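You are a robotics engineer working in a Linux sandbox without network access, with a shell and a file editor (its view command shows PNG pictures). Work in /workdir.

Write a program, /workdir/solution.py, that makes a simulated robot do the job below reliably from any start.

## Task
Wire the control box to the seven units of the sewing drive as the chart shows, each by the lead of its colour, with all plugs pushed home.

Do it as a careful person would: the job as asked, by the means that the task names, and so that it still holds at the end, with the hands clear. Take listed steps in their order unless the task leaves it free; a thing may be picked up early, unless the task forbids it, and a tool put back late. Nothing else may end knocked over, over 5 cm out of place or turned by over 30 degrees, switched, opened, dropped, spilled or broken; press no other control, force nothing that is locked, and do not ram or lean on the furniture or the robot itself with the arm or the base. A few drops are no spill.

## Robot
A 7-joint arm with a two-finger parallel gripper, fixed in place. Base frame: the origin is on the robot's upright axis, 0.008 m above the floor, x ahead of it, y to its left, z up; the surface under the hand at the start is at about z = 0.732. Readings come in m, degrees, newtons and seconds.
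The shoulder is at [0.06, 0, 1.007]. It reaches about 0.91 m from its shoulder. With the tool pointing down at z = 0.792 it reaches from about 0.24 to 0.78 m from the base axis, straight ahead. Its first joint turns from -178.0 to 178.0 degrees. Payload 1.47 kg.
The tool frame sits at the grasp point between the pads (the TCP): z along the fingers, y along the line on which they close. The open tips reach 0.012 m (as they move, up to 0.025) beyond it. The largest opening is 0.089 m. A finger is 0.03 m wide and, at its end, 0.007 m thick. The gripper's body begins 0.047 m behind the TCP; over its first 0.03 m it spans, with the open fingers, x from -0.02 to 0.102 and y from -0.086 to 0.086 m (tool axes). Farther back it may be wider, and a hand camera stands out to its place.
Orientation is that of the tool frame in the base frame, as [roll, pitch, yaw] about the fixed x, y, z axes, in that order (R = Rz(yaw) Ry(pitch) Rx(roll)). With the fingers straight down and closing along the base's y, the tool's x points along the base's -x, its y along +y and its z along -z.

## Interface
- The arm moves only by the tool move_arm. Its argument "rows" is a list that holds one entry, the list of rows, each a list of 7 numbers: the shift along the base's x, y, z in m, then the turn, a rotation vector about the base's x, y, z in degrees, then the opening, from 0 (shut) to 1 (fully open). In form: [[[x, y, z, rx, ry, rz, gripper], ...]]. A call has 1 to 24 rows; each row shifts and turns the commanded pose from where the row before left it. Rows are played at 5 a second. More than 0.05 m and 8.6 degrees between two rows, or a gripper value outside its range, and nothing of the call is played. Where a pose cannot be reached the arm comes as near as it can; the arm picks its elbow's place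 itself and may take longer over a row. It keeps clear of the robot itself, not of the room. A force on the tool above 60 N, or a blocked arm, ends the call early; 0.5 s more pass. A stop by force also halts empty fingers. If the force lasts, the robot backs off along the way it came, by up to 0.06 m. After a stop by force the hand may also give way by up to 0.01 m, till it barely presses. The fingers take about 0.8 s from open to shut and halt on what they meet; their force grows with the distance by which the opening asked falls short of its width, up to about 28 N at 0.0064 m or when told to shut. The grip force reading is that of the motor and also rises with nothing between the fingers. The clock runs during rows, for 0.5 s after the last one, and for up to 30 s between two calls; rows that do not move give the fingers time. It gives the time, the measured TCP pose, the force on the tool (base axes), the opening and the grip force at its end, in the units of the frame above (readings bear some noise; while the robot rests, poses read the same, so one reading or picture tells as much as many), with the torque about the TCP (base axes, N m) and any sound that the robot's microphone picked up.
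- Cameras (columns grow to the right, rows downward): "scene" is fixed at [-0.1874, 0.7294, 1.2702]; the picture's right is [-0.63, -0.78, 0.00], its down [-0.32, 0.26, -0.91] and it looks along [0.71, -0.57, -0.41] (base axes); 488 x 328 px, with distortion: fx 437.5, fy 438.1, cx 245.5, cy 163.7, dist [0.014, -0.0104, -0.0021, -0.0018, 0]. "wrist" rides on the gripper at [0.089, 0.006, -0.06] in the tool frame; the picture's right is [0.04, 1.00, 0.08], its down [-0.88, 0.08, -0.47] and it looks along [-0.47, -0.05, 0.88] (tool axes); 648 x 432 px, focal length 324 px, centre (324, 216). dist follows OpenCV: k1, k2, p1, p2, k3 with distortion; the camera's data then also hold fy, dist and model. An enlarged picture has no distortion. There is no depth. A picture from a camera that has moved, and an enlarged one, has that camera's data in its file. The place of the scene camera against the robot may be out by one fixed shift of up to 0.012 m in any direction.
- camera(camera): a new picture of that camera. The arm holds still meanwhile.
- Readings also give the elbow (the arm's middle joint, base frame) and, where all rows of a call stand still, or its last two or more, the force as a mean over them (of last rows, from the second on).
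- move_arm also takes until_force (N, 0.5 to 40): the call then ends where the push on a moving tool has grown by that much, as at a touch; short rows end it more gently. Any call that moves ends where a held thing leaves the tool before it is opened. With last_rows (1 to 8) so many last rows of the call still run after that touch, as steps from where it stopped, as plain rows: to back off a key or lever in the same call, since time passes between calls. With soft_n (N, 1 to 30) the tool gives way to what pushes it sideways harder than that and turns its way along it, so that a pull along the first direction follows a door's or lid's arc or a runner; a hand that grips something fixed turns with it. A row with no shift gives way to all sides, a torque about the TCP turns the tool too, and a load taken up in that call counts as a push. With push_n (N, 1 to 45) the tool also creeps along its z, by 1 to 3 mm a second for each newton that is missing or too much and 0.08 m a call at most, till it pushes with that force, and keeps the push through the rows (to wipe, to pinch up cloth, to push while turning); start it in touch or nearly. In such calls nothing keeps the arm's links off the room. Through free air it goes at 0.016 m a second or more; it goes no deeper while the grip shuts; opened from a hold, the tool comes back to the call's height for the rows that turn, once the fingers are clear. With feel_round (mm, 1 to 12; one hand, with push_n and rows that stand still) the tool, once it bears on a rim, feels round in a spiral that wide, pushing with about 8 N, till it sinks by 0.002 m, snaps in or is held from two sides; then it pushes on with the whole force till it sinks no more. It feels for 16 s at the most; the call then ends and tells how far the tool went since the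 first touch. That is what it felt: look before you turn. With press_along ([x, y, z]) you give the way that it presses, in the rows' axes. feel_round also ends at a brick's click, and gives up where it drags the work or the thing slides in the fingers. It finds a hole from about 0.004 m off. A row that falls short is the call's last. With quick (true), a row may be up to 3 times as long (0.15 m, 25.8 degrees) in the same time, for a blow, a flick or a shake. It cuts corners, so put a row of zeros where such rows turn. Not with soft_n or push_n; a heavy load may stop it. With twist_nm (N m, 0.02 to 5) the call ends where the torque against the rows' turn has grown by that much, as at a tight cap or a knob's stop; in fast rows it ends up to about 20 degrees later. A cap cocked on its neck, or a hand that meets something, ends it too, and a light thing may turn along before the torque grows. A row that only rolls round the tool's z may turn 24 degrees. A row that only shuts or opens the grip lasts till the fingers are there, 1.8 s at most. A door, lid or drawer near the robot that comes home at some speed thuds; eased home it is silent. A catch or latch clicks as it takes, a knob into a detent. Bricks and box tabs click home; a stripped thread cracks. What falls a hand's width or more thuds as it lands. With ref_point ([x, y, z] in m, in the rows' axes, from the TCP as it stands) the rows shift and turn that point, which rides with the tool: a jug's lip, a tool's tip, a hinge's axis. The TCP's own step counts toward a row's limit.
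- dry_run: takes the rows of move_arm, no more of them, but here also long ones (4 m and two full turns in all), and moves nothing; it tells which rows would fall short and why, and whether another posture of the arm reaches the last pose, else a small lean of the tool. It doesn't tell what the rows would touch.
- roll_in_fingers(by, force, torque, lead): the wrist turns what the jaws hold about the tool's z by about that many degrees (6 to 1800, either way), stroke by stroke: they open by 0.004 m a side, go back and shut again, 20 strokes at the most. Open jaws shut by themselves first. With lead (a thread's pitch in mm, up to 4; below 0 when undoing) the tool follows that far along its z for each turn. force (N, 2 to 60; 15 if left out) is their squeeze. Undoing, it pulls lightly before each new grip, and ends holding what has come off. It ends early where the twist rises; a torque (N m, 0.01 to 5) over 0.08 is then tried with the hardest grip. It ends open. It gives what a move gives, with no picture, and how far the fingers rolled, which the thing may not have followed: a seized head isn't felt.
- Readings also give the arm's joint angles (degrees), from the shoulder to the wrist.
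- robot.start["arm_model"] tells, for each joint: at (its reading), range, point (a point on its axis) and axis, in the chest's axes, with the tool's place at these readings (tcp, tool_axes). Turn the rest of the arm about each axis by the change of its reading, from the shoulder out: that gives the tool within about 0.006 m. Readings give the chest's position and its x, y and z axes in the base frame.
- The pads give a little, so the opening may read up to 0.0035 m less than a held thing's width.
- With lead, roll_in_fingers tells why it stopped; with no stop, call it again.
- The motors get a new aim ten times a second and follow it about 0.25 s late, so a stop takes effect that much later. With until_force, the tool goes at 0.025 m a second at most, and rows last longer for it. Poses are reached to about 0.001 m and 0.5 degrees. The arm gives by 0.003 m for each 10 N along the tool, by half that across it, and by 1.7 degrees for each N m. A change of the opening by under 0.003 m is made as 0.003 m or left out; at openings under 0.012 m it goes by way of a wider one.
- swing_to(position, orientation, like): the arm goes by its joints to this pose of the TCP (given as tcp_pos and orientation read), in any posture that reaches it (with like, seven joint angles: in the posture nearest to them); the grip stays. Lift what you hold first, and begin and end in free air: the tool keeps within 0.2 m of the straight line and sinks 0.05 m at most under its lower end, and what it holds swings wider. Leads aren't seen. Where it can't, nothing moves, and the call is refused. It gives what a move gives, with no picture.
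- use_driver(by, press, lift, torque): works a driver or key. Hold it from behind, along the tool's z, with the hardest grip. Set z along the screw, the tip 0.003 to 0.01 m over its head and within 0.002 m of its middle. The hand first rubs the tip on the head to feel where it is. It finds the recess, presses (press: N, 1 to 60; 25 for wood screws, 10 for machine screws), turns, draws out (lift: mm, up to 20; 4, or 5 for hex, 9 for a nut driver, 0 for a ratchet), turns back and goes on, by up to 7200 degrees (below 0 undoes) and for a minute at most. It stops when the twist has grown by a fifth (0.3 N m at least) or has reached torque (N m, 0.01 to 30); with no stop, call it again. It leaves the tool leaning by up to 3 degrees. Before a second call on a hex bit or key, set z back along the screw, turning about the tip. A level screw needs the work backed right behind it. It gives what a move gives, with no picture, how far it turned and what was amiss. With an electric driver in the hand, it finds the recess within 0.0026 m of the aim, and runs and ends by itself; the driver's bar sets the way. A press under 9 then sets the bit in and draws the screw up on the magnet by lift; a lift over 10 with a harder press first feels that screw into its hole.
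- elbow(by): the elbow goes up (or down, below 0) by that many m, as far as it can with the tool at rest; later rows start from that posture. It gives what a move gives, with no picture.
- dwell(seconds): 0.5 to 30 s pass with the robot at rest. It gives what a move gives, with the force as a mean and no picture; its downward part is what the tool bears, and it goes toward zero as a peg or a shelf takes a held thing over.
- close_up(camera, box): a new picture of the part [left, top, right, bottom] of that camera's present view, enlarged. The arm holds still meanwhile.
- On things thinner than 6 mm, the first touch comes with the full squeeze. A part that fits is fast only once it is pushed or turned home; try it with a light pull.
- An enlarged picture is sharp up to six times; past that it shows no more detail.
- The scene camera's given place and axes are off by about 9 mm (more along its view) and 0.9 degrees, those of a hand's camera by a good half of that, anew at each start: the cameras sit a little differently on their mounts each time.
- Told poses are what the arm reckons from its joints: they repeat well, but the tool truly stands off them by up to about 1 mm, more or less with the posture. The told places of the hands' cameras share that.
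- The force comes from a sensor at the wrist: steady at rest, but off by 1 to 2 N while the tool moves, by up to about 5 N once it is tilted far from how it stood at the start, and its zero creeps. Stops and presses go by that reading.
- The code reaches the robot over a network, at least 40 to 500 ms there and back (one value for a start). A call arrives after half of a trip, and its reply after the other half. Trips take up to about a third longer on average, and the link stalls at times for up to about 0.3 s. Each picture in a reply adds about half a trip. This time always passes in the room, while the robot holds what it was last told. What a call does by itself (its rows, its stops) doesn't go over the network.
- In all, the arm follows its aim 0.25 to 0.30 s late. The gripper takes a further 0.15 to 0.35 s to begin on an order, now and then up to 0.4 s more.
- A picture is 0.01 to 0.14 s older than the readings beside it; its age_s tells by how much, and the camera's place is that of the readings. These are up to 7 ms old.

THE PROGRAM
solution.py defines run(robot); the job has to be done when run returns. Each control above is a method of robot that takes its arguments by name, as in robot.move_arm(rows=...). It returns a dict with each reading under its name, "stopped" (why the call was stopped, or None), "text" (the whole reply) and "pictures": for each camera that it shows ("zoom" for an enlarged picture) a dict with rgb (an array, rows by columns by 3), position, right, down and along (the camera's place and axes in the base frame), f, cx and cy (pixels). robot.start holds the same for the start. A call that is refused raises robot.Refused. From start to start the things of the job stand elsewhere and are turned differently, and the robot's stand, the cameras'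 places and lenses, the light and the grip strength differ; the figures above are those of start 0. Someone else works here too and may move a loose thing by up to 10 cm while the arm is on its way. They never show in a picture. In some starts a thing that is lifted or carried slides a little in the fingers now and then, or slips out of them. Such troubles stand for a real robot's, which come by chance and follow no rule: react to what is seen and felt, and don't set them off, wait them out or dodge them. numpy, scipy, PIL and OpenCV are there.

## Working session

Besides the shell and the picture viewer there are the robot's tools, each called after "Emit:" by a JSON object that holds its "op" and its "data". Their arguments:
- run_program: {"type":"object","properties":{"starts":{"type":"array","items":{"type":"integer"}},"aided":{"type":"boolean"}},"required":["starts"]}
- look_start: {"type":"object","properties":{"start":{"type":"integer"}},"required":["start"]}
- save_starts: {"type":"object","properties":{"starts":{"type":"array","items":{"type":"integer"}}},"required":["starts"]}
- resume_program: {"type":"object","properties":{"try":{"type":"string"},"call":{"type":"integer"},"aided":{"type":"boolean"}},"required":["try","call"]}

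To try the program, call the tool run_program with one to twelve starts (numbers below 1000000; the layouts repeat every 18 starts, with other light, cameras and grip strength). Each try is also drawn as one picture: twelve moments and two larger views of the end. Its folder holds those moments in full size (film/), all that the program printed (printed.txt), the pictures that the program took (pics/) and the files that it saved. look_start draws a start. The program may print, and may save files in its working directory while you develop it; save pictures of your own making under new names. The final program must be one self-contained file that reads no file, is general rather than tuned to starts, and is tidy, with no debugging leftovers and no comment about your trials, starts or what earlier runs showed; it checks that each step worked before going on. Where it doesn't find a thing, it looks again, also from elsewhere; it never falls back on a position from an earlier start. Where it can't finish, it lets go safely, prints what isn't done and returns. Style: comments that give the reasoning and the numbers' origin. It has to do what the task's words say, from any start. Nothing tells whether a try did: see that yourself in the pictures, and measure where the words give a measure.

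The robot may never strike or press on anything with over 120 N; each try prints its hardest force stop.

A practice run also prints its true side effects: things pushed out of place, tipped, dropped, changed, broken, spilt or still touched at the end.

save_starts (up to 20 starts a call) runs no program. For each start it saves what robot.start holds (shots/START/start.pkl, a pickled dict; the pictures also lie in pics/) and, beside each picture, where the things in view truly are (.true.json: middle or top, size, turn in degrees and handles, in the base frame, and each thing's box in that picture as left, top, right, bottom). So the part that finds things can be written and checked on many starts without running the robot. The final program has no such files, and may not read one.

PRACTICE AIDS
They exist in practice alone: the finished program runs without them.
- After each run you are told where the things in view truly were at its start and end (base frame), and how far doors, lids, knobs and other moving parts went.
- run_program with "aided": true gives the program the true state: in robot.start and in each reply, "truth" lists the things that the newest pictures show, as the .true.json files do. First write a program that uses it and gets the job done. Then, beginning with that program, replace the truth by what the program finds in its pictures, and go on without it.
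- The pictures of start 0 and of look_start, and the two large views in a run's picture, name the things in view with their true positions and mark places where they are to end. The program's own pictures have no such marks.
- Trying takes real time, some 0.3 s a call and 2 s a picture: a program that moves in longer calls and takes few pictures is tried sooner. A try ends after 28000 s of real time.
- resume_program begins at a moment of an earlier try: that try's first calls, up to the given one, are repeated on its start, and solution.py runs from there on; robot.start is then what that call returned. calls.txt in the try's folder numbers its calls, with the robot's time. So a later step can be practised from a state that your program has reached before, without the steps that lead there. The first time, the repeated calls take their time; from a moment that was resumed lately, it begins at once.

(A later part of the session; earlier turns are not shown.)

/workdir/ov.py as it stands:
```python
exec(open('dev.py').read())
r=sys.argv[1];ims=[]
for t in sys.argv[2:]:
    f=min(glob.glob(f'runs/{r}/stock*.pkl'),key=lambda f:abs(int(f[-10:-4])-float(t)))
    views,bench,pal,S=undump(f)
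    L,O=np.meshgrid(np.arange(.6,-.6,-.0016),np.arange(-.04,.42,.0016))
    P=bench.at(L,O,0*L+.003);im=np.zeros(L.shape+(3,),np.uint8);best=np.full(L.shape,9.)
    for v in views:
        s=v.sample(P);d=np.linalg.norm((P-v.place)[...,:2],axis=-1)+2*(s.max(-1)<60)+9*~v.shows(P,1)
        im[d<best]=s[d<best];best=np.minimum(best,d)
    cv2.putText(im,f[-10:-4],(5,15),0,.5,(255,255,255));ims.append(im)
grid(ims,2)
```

View /workdir/v/m2.png

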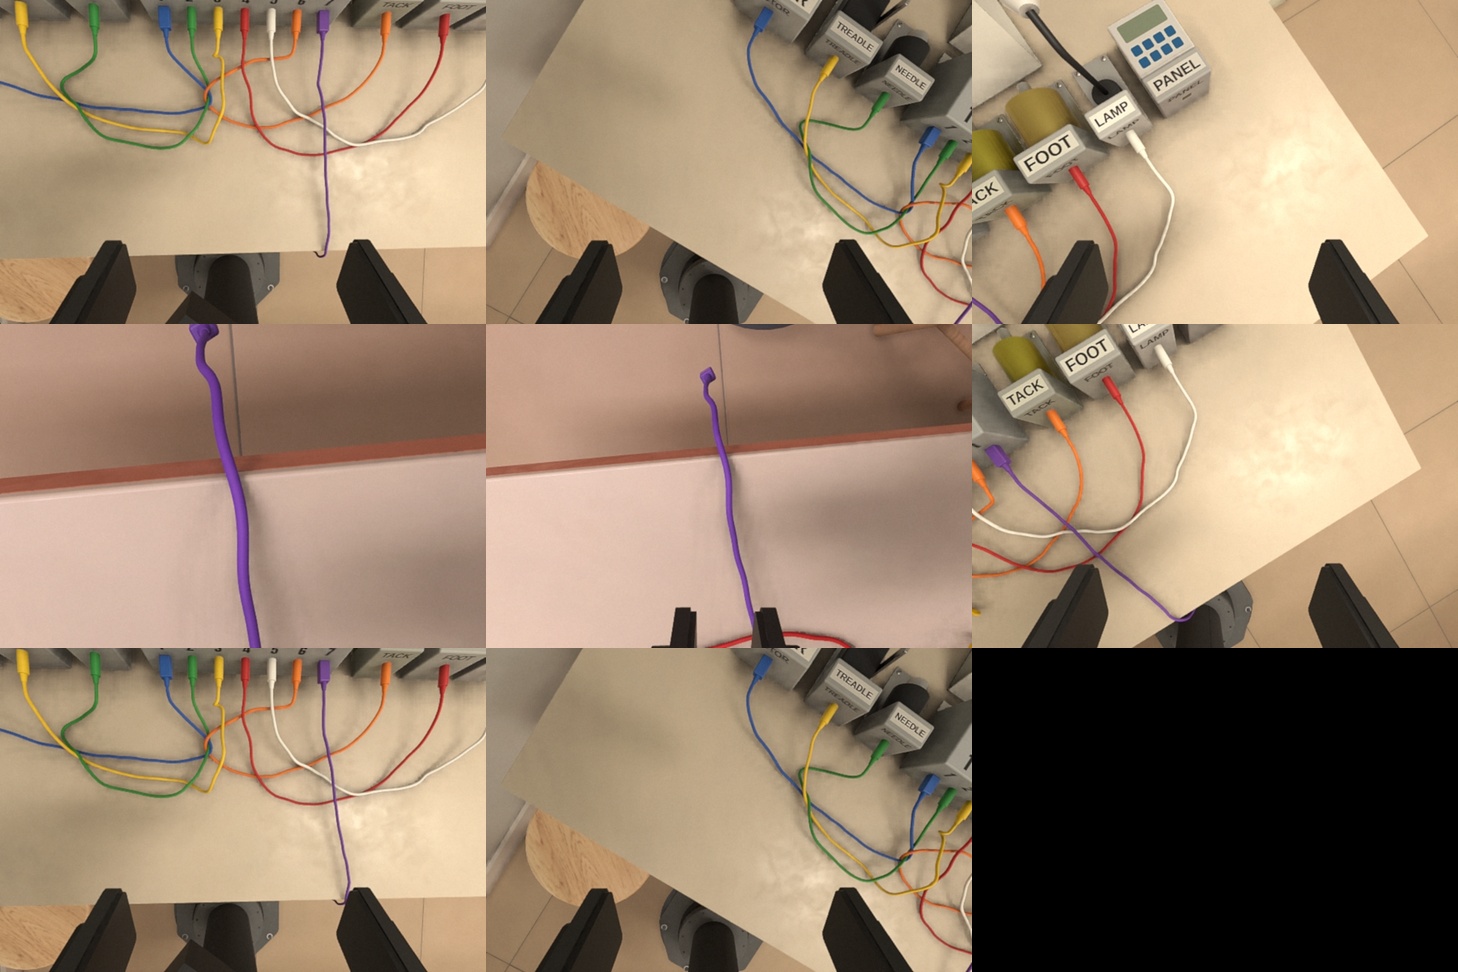

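View /workdir/runs/049_start150/film.png

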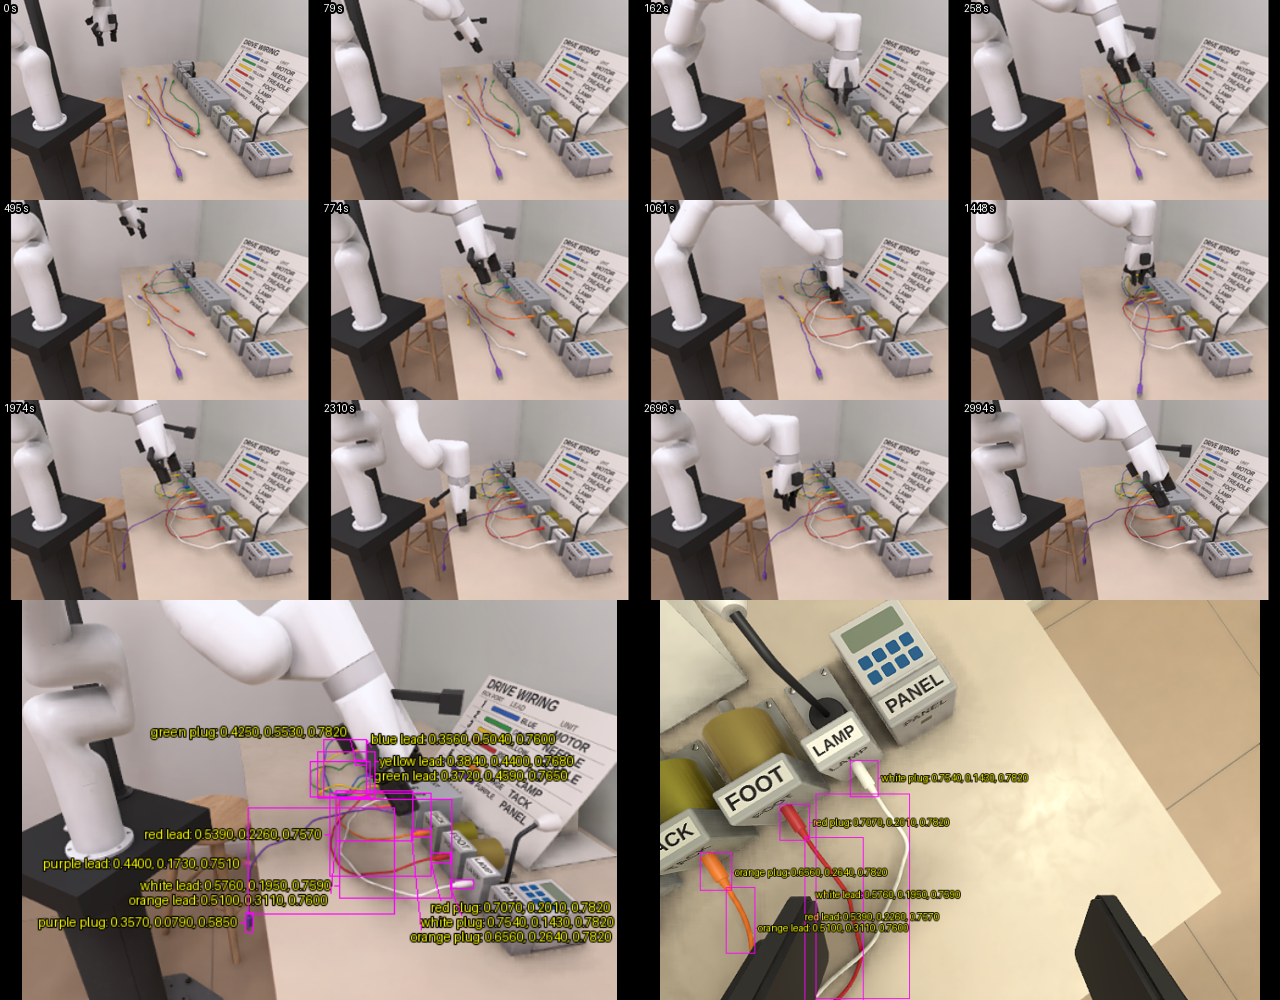

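```bash
cd /workdir && ./lg 049_start102 150 | sed -n '/^===== /,$p' | grep -v "^close.*\[\]\|^spread\|^plug in\|^regrip" | head -190 | cut -c1-130
```

```text
===== 56.8 the unit for port 2 green
close green [([0.329, 0.0574, 0.006], 84, 0.94, 0)]
plan 7 False (7, -4, 0) 0
take 7 -4 0.0 height 0.0003 width 0.0109 wanted 0.011
RESULT the unit for port 2 green True
===== 120.4 port 2 green
close green [([-0.1786, 0.0703, 0.006], -147, 0.9, 0)]
plan 7 False (7, 0, 0) 0
take 7 0 0.0 height 0.0005 width 0.0109 wanted 0.011
RESULT port 2 green True
===== 192.1 the unit for port 6 orange
close orange [([-0.1764, 0.1109, 0.006], -79, 0.96, 0)]
plan 7 False (7, 0, 119) 0
take 7 0 0.0 height 0.0092 width 0 wanted 0.011
close orange [([-0.1761, 0.1196, 0.006], -76, 0.95, 0)]
by body 5 5 0.0 [-0.1606, 0.092, 0.006] 0.0 0.0262
take 0 0 0.0 height 0.0004 width 0.0109 wanted 0.011
close orange [([-0.1612, 0.0923, 0.006], -76, 0.95, 0)]
plan 7 False (7, 0, 0) 0
take 7 0 0.0 height 0.0004 width 0.0112 wanted 0.011
RESULT the unit for port 6 orange True
===== 329.6 port 6 orange
close orange [([0.2512, 0.143, 0.006], 107, 0.95, 0)]
plan 7 False (7, 0, 0) 0
take 7 0 0.0 height 0.0005 width 0.0109 wanted 0.011
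RESULT port 6 orange True
===== 397.0 port 7 purple
close purple [([0.1283, 0.1214, 0.006], 107, 1.0, 0)]
plan 7 False (7, 0, 154) 0
take 7 0 0.0 height 0.0004 width 0.0151 wanted 0.0138
CARRY HIGH 0.014 [0.2, 0.1, -0.1]
CARRY FAILED 0.014 stopped in row 13: the force on the tool changed by as much as was asked; the commanded pose now lies on the ro
===== 472.5 the unit for port 7 purple
close purple [([-0.3028, 0.1978, 0.006], -117, 1.0, 0)]
plan 7 False (7, 0, 0) 0
take 7 0 0.0 height 0.0004 width 0.014 wanted 0.0138
RESULT the unit for port 7 purple True
===== 544.0 port 7 purple
close purple [([-0.046, 0.1626, 0.006], -139, 0.85, 20)]
plan 7 False (7, 0, 132) 1
take 7 0 0.0 height 0.0022 width 0.0176 wanted 0.0138
===== 611.1 port 7 purple
close purple [([-0.0391, 0.1262, 0.006], -39, 0.71, 20)]
plan 7 False (7, 0, 209) 0
take 7 0 0.0 height 0.0127 width 0 wanted 0.0138
close purple [([-0.0218, 0.1247, 0.006], -3, 0.99, 0)]
by body 44.0 9 0.014 [-0.1014, 0.1332, 0.006] 100.0 0.0159
take 0 0 0.0 height 0.0006 width 0.0112 wanted 0.0138
close purple [([-0.0205, 0.1252, 0.006], -3, 0.79, 0)]
plan 7 False (7, 0, 95) 0
take 7 0 0.0 height 0.0004 width 0.0112 wanted 0.0138
close purple [([-0.019, 0.1269, 0.006], -1, 0.79, 20)]
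by cord [-0.0868, 0.1353, 0.0022] [-0.118, 0.0218, 0.0] [-0.0915, 0.1465, 0.006] -52.7792 0.1555 0.0054
take 0 0 0.0 height 0.0004 width 0.0036 wanted 0.0075
close purple [([-0.127, 0.0936, 0.006], -15, 0.9, 90)]
take 0 -24 0.0 height -0.0003 width 0.0067 wanted 0.009
rolled 53 -0.0004 0.0064
close purple [([-0.143, 0.0903, 0.006], -48, 0.53, 90)]
by body 0 0 0.0 [-0.0184, 0.1877, 0.006] 120.0 0.1452
take 0 0 0.0 height 0.0006 width 0.0112 wanted 0.0111
close purple [([-0.0251, 0.1884, 0.006], 57, 0.98, 0)]
===== 900.9 the unit for port 4 red
close red [([-0.187, 0.1657, 0.006], -80, 0.84, 0)]
by cord [-0.1115, 0.1769, 0.0022] [-0.2163, 0.04, 0.0] [-0.2562, 0.1927, 0.006] 60.0 0.025 0.0078
take 0 0 0.0 height 0.0002 width 0.0036 wanted 0.0075
close red [([-0.3177, 0.1476, 0.006], 29, 0.9, 0)]
plan 7 False (7, 0, 0) 7
take 7 0 0.0 height 0.0002 width 0.0109 wanted 0.011
RESULT the unit for port 4 red True
===== 1011.6 port 4 red
close red [([0.0775, 0.1966, 0.006], 101, 0.92, 0)]
plan 7 False (7, 0, 102) 3
take 7 0 0.0 height 0.0008 width 0.0112 wanted 0.011
RESULT port 4 red True
===== 1073.0 port 7 purple
close purple [([-0.0522, 0.1626, 0.006], 22, 0.72, 90)]
by cord [-0.2437, 0.1482, 0.0022] [-0.0494, -0.034, 0.0] [-0.0697, 0.1916, 0.006] 8.7219 0.1485 0.0144
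take 0 0 0.0 height 0.0005 width 0.0028 wanted 0.0075
close purple [([-0.0674, 0.1737, 0.006], 41, 0.46, 90)]
by body 254 254 0.0 [-0.0363, 0.225, 0.006] 40.0 0.1793
take 0 0 0.0045 height 0.0119 width 0 wanted 0.0111
close purple [([-0.0708, 0.1703, 0.006], 28, 0.87, 0)]
plan 7 False (7, 0, 205) 0
take 7 0 0.0 height 0.0006 width 0.0137 wanted 0.0138
CARRY FAILED 0.0112 None
===== 1198.0 port 7 purple
close purple [([-0.0897, 0.1018, 0.006], -2, 0.98, 0)]
plan 7 False (7, 0, 69) 0
take 7 0 0.0 height 0.0107 width 0 wanted 0.0138
close purple [([-0.0828, 0.104, 0.006], 2, 0.96, 0)]
by cord [-0.2704, 0.1222, 0.0022] [-0.1377, 0.0255, 0.0] [-0.1398, 0.1588, 0.006] -21.9639 0.1246 0.015
take 0 0 0.0 height 0.0002 width 0.0028 wanted 0.0075
close purple [([-0.1222, 0.0924, 0.006], 18, 0.64, 90)]
by body 50.0 15 0.014 [-0.036, 0.1441, 0.006] 40.0 0.16
take 0 0 0.0045 height 0.012 width 0 wanted 0.0111
close purple [([-0.1221, 0.0966, 0.006], 13, 0.92, 0)]
plan 7 False (7, 0, 170) 0
take 7 0 0.0036 height 0.0057 width 0.0112 wanted 0.0138
close purple [([-0.118, 0.0967, 0.006], 13, 0.85, 0)]
by cord [-0.2828, 0.1681, 0.0022] [-0.0649, -0.0761, 0.0] [-0.1533, 0.1537, 0.006] 42.8913 0.1078 0.012
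take 0 0 0.0 height 0.0003 width 0.0028 wanted 0.0075
close purple [([-0.1128, 0.0991, 0.006], 14, 0.79, 0)]
plan 7 False (7, 0, 155) 0
take 7 0 0.0036 height 0.0054 width 0.0129 wanted 0.0138
CARRY FAILED 0.0112 None
===== 1442.4 the unit for port 1 blue
close blue [([0.3347, 0.1749, 0.006], 120, 1.0, 0)]
plan 31 False (31, 0, 0) 0
take 31 0 0.0 height 0.0005 width 0.014 wanted 0.0138
RESULT the unit for port 1 blue True
===== 1511.7 port 7 purple
close purple [([-0.0983, 0.0964, 0.006], 15, 0.9, 0)]
plan 7 False (7, 0, 96) 1
take 7 0 0.0036 height 0.0073 width 0 wanted 0.0138
close purple [([-0.0977, 0.0946, 0.006], 17, 0.89, 0)]
by body 39 39 0.0 [-0.0272, 0.1996, 0.006] 80.0 0.1684
take 0 0 0.0045 height 0.0042 width 0.0112 wanted 0.0138
close purple [([-0.0965, 0.0953, 0.006], 19, 0.89, 0)]
plan 7 False (7, 0, 120) 0
take 7 0 0.0036 height 0.0069 width 0 wanted 0.0138
close purple [([-0.0971, 0.0925, 0.006], 18, 0.95, 0)]
by cord [-0.2946, 0.1259, 0.0022] [-0.0659, -0.0453, 0.0] [-0.1298, 0.1385, 0.006] 28.5146 0.112 0.0138
take 0 0 0.0 height 0.0002 width 0.0028 wanted 0.0075
close purple [([-0.108, 0.0931, 0.006], 23, 0.85, 0)]
plan 7 False (7, 0, 117) 0
take 7 0 0.0036 height 0.0074 width 0 wanted 0.0138
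close purple [([-0.1045, 0.0916, 0.006], 21, 0.96, 0)]
by body 33 33 0.0 [-0.0259, 0.1994, 0.006] 60.0 0.1708
take 0 0 0.0045 height 0.0041 width 0.0112 wanted 0.0138
close purple [([-0.1033, 0.0918, 0.006], 22, 0.94, 0)]
===== 1763.6 port 1 blue
close blue [([-0.0338, 0.2274, 0.006], -97, 1.0, 0)]
plan 7 False (7, 0, 106) 0
take 7 0 0.0 height 0.0002 width 0.014 wanted 0.0138
RESULT port 1 blue True
===== 1833.4 port 7 purple
close purple [([-0.1032, 0.092, 0.006], 22, 0.92, 0)]
plan 7 False (7, 0, 116) 0
take 7 0 0.0036 height 0.0115 width 0 wanted 0.0138
close purple [([-0.1014, 0.0925, 0.006], 21, 0.91, 0)]
by body 47.0 27 0.008 [-0.0338, 0.2143, 0.006] 60.0 0.1798
take 0 0 0.0045 height 0.0041 width 0.0115 wanted 0.0138
close purple [([-0.1005, 0.0935, 0.006], 23, 0.91, 0)]
plan 7 False (7, 0, 138) 1
take 7 0 0.0036 height 0.0072 width 0 wanted 0.0138
close purple [([-0.0984, 0.0931, 0.006], 24, 0.9, 0)]
by body 92.0 57 0.014 [-0.0323, 0.2157, 0.006] 60.0 0.1811
take 0 0 0.0045 height 0.0047 width 0.0112 wanted 0.0138
close purple [([-0.1003, 0.0936, 0.006], 22, 0.91, 0)]
plan 7 False (7, 0, 146) 1
take 7 0 0.0036 height 0.0075 width 0 wanted 0.0138
close purple [([-0.0978, 0.094, 0.006], 23, 0.95, 0)]
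by cord [-0.2926, 0.1031, 0.0022] [-0.1196, -0.0095, 0.0] [-0.1666, 0.1445, 0.006] -17.9049 0.1171 0.0138
take 0 0 0.0 height 0.0003 width 0.0025 wanted 0.0075
close purple [([-0.1404, 0.0786, 0.006], 17, 0.86, 90)]
===== 2083.2 port 7 purple
close purple [([-0.1401, 0.0818, 0.006], 15, 0.91, 0)]
plan 7 False (7, 0, 175) 1
take 7 0 0.0036 height 0.0048 width 0.0123 wanted 0.0138
close purple [([-0.1331, 0.0842, 0.006], 19, 0.93, 0)]
by cord [-0.3038, 0.1196, 0.0022] [-0.0903, 0.043, 0.0] [-0.1777, 0.1377, 0.006] -49.4838 0.1056 0.012
take 0 0 0.0 height 0.0004 width 0.0025 wanted 0.0075
close purple [([-0.161, 0.0858, 0.006], 31, 0.92, 20)]
plan 7 False (7, 0, 151) 3
take 7 0 0.0036 height 0.0127 width 0 wanted 0.0138
close purple [([-0.1531, 0.0911, 0.006], 33, 0.77, 20)]
by body 73.0 23 0.02 [-0.0673, 0.2036, 0.006] 60.0 0.1737
take 0 0 0.0045 height 0.0048 width 0.0112 wanted 0.0167
close purple [([-0.1488, 0.0925, 0.006], 36, 0.74, 20)]
plan 7 False (7, 0, 168) 1
take 7 0 0.0036 height 0.0046 width 0.0176 wanted 0.0138
take 7 24.0 0.0 height -0.0007 width 0.0151 wanted 0.0138
===== 2308.0 port 3 yellow
close yellow [([-0.1519, 0.2428, 0.006], -54, 0.95, 0)]
plan 7 False (7, 0, 0) 0
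take 7 0 0.0 height 0.0002 width 0.0109 wanted 0.011
RESULT port 3 yellow True
===== 2376.9 port 7 purple
close purple [([-0.1107, 0.1082, 0.006], 15, 0.89, 0)]
plan 7 False (7, 0, 301) 37
take 7 0 0.0036 height 0.0137 width 0 wanted 0.0138
close purple [([-0.1093, 0.1082, 0.006], 19, 0.81, 0)]
by body 174.0 154 0.008 [-0.0356, 0.2276, 0.006] 80.0 0.1885
take 0 0 0.0045 height 0.0153 width 0 wanted 0.0138
close purple [([-0.1088, 0.1091, 0.006], 19, 0.91, 0)]
plan 7 False (7, 0, 313) 36
take 7 0 0.0036 height 0.0124 width 0 wanted 0.0138
close purple [([-0.1081, 0.1088, 0.006], 20, 0.92, 0)]
by cord [-0.2365, 0.1311, 0.0022] [-0.0267, 0.0754, 0.0] [-0.1293, 0.1374, 0.006] -60.0 0.1142 0.0132
take 0 0 0.0 height 0.0003 width 0.0036 wanted 0.0075
```

```bash
cd /workdir && python3 ov.py 049_start102 57 397 472 544 611 900 1198 1833 && cp v/m.png v/m1.png; grep -A22 "^===== 397" runs/049_start102/log.txt | cut -c1-200; grep "^=====" runs/049_start133/log.txt | paste -sd' '
```

```text
===== 397.0 port 7 purple
    mv 402.9 [0.2977, 0.5234, 0.8718] [-179.8, 0.0, 145.1] F [-0.2, -0.5, 0.3] M [0.05, -0.03, 0.01] w 0.0207 [46, 27, 23, 99, -12, 57, -72]   
close purple [([0.1283, 0.1214, 0.006], 107, 1.0, 0)]
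plan 7 False (7, 0, 154) 0
    mv 404.5 [0.2777, 0.5379, 0.8383] [-180.0, -7.0, 147.0] F [-0.6, -0.4, -0.1] M [0.05, -0.08, -0.01] w 0.0207 [44, 31, 26, 101, -8, 50, -76]   
    mv 405.5 [0.2776, 0.5384, 0.8091] [-180.0, -7.0, 147.0] F [-0.4, -0.3, -0.1] M [0.03, -0.05, 0.0] w 0.0207 [44, 34, 25, 102, -9, 46, -76]   
    mv 408.1 [0.2778, 0.5385, 0.7681] [-179.9, -7.0, 147.0] F [-0.5, -0.8, 1.5] M [-0.01, -0.01, -0.01] w 0.0207 [45, 38, 24, 102, -11, 42, -75] {'until_force': 3} stopped in row 2: the force on the t
spread 0.0038
    mv 409.1 [0.2778, 0.5385, 0.7681] [-180.0, -7.0, 147.0] F [-0.6, -0.9, 1.2] M [0.03, -0.02, -0.01] w 0.0207 [45, 38, 24, 102, -11, 42, -75]   
    mv 410.5 [0.2778, 0.5381, 0.7676] [-179.9, -7.0, 147.0] F [-0.5, -0.5, 0.1] M [0.05, -0.08, 0.0] w 0.0468 [45, 38, 24, 102, -11, 42, -75]   
    mv 411.6 [0.2779, 0.5381, 0.7735] [-179.9, -7.0, 147.0] F [-0.1, -0.7, -0.3] M [0.09, 0.0, -0.01] w 0.0468 [45, 38, 24, 102, -11, 42, -75]   
    mv 413.2 [0.2778, 0.5381, 0.7735] [-179.9, -7.0, 147.0] F [-0.2, -0.9, -0.2] M [0.1, -0.01, -0.01] w 0.0207 [45, 38, 24, 102, -11, 42, -75]   
    mv 414.5 [0.2776, 0.5388, 0.7647] [-179.9, -7.0, 147.0] F [-0.7, -0.9, 0.8] M [0.07, -0.09, -0.01] w 0.0207 [45, 39, 24, 102, -11, 41, -75] {'until_force': 3} stopped in row 2: the force on the to
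    mv 415.5 [0.2775, 0.5386, 0.7647] [-180.0, -7.0, 147.0] F [-0.6, -0.4, 0.2] M [0.06, -0.08, 0.0] w 0.0207 [45, 39, 24, 102, -11, 41, -75]   
    mv 417.6 [0.2775, 0.5386, 0.7647] [-179.9, -7.0, 147.0] F [-0.6, -0.5, 0.0] M [0.04, -0.07, -0.01] w 0.0151 [45, 39, 24, 102, -11, 41, -75]   
take 7 0 0.0 height 0.0004 width 0.0151 wanted 0.0138
held purple [1.04, 0.71, 2.0] 0.5 0.7464 -3.5
    mv 425.7 [0.2779, 0.5387, 0.8253] [-180.0, -7.0, 147.0] F [-0.5, -0.4, -0.2] M [0.04, -0.08, -0.01] w 0.0151 [43, 32, 26, 101, -9, 48, -75] {'until_force': 8}  
plug in port 7 purple [0.0214, -0.0, 0.0221] 7 0.0
    mv 427.4 [0.2924, 0.5271, 0.8249] [-179.8, -7.1, 138.4] F [-0.2, -0.2, -0.2] M [0.03, -0.02, 0.0] w 0.014 [42, 31, 25, 104, -8, 46, -70] {'until_force': 8} stopped in row 2: the force on the tool 
CARRY HIGH 0.014 [0.2, 0.1, -0.1]
    mv 428.8 [0.2845, 0.5331, 0.8254] [-179.8, -7.2, 142.6] F [-0.4, -0.5, 0.2] M [0.05, -0.07, -0.01] w 0.014 [43, 32, 26, 102, -8, 48, -72] {'until_force': 12} stopped in row 2: the force on the too
    mv 433.9 [0.2848, 0.5333, 0.9252] [-179.9, -7.1, 142.5] F [0.1, 1.7, -3.3] M [0.07, -0.18, -0.06] w 0.014 [41, 24, 28, 96, -5, 61, -73] {'until_force': 5} stopped in row 4: the force on the tool c
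===== 72.9 the unit for port 2 green ===== 144.2 port 2 green ===== 285.6 the unit for port 6 orange ===== 348.9 port 6 orange ===== 549.5 port 4 red ===== 635.4 the unit for port 4 red ===== 709.0 the unit for port 1 blue ===== 781.0 port 1 blue ===== 855.9 port 1 blue ===== 933.3 the unit for port 7 purple ===== 1008.0 port 1 blue ===== 1124.1 port 7 purple ===== 1188.8 port 1 blue ===== 1244.3 port 1 blue ===== 1442.1 port 1 blue ===== 1584.6 the unit for port 3 yellow ===== 1658.9 port 1 blue ===== 1712.9 port 3 yellow ===== 1789.5 port 1 blue ===== 1843.8 port 1 blue ===== 1899.4 port 1 blue ===== 2008.7 the unit for port 5 white ===== 2079.0 port 5 white
```

View /workdir/v/m1.png

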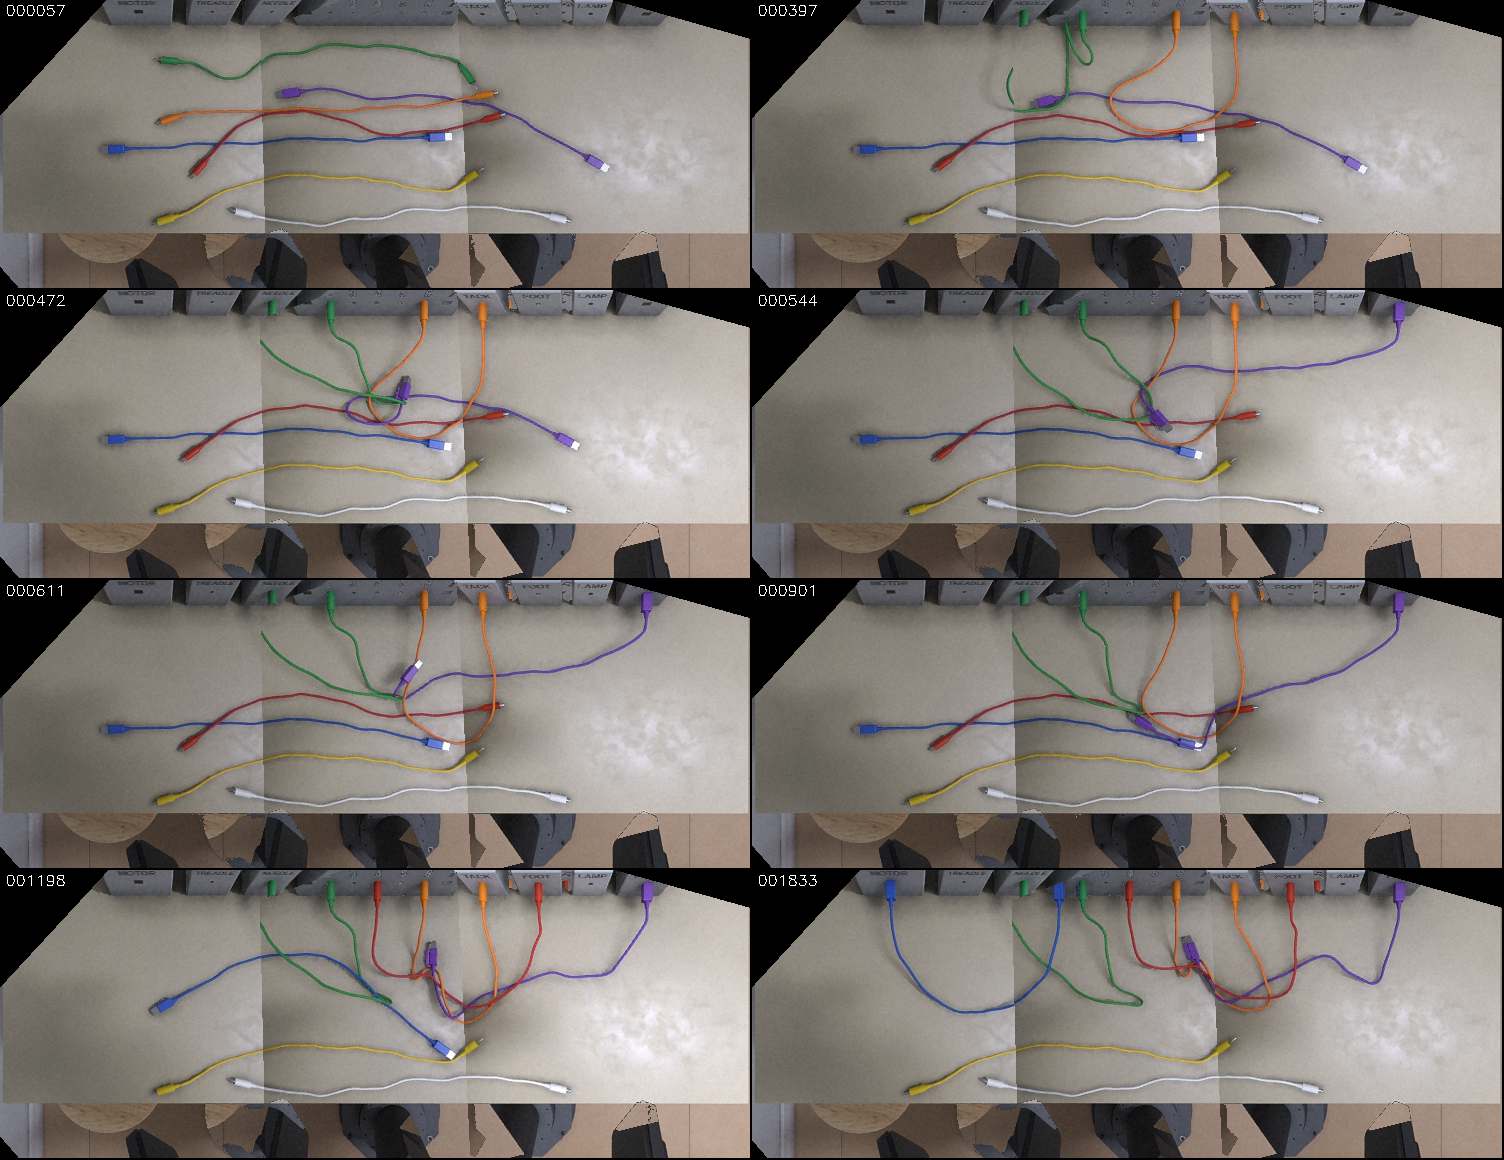

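```bash
cd /workdir; python3 ov.py 049_start133 709 781 856 1008 1188 1442 1789 2008 && cp v/m.png v/m1.png
```

```text
(no output)
```

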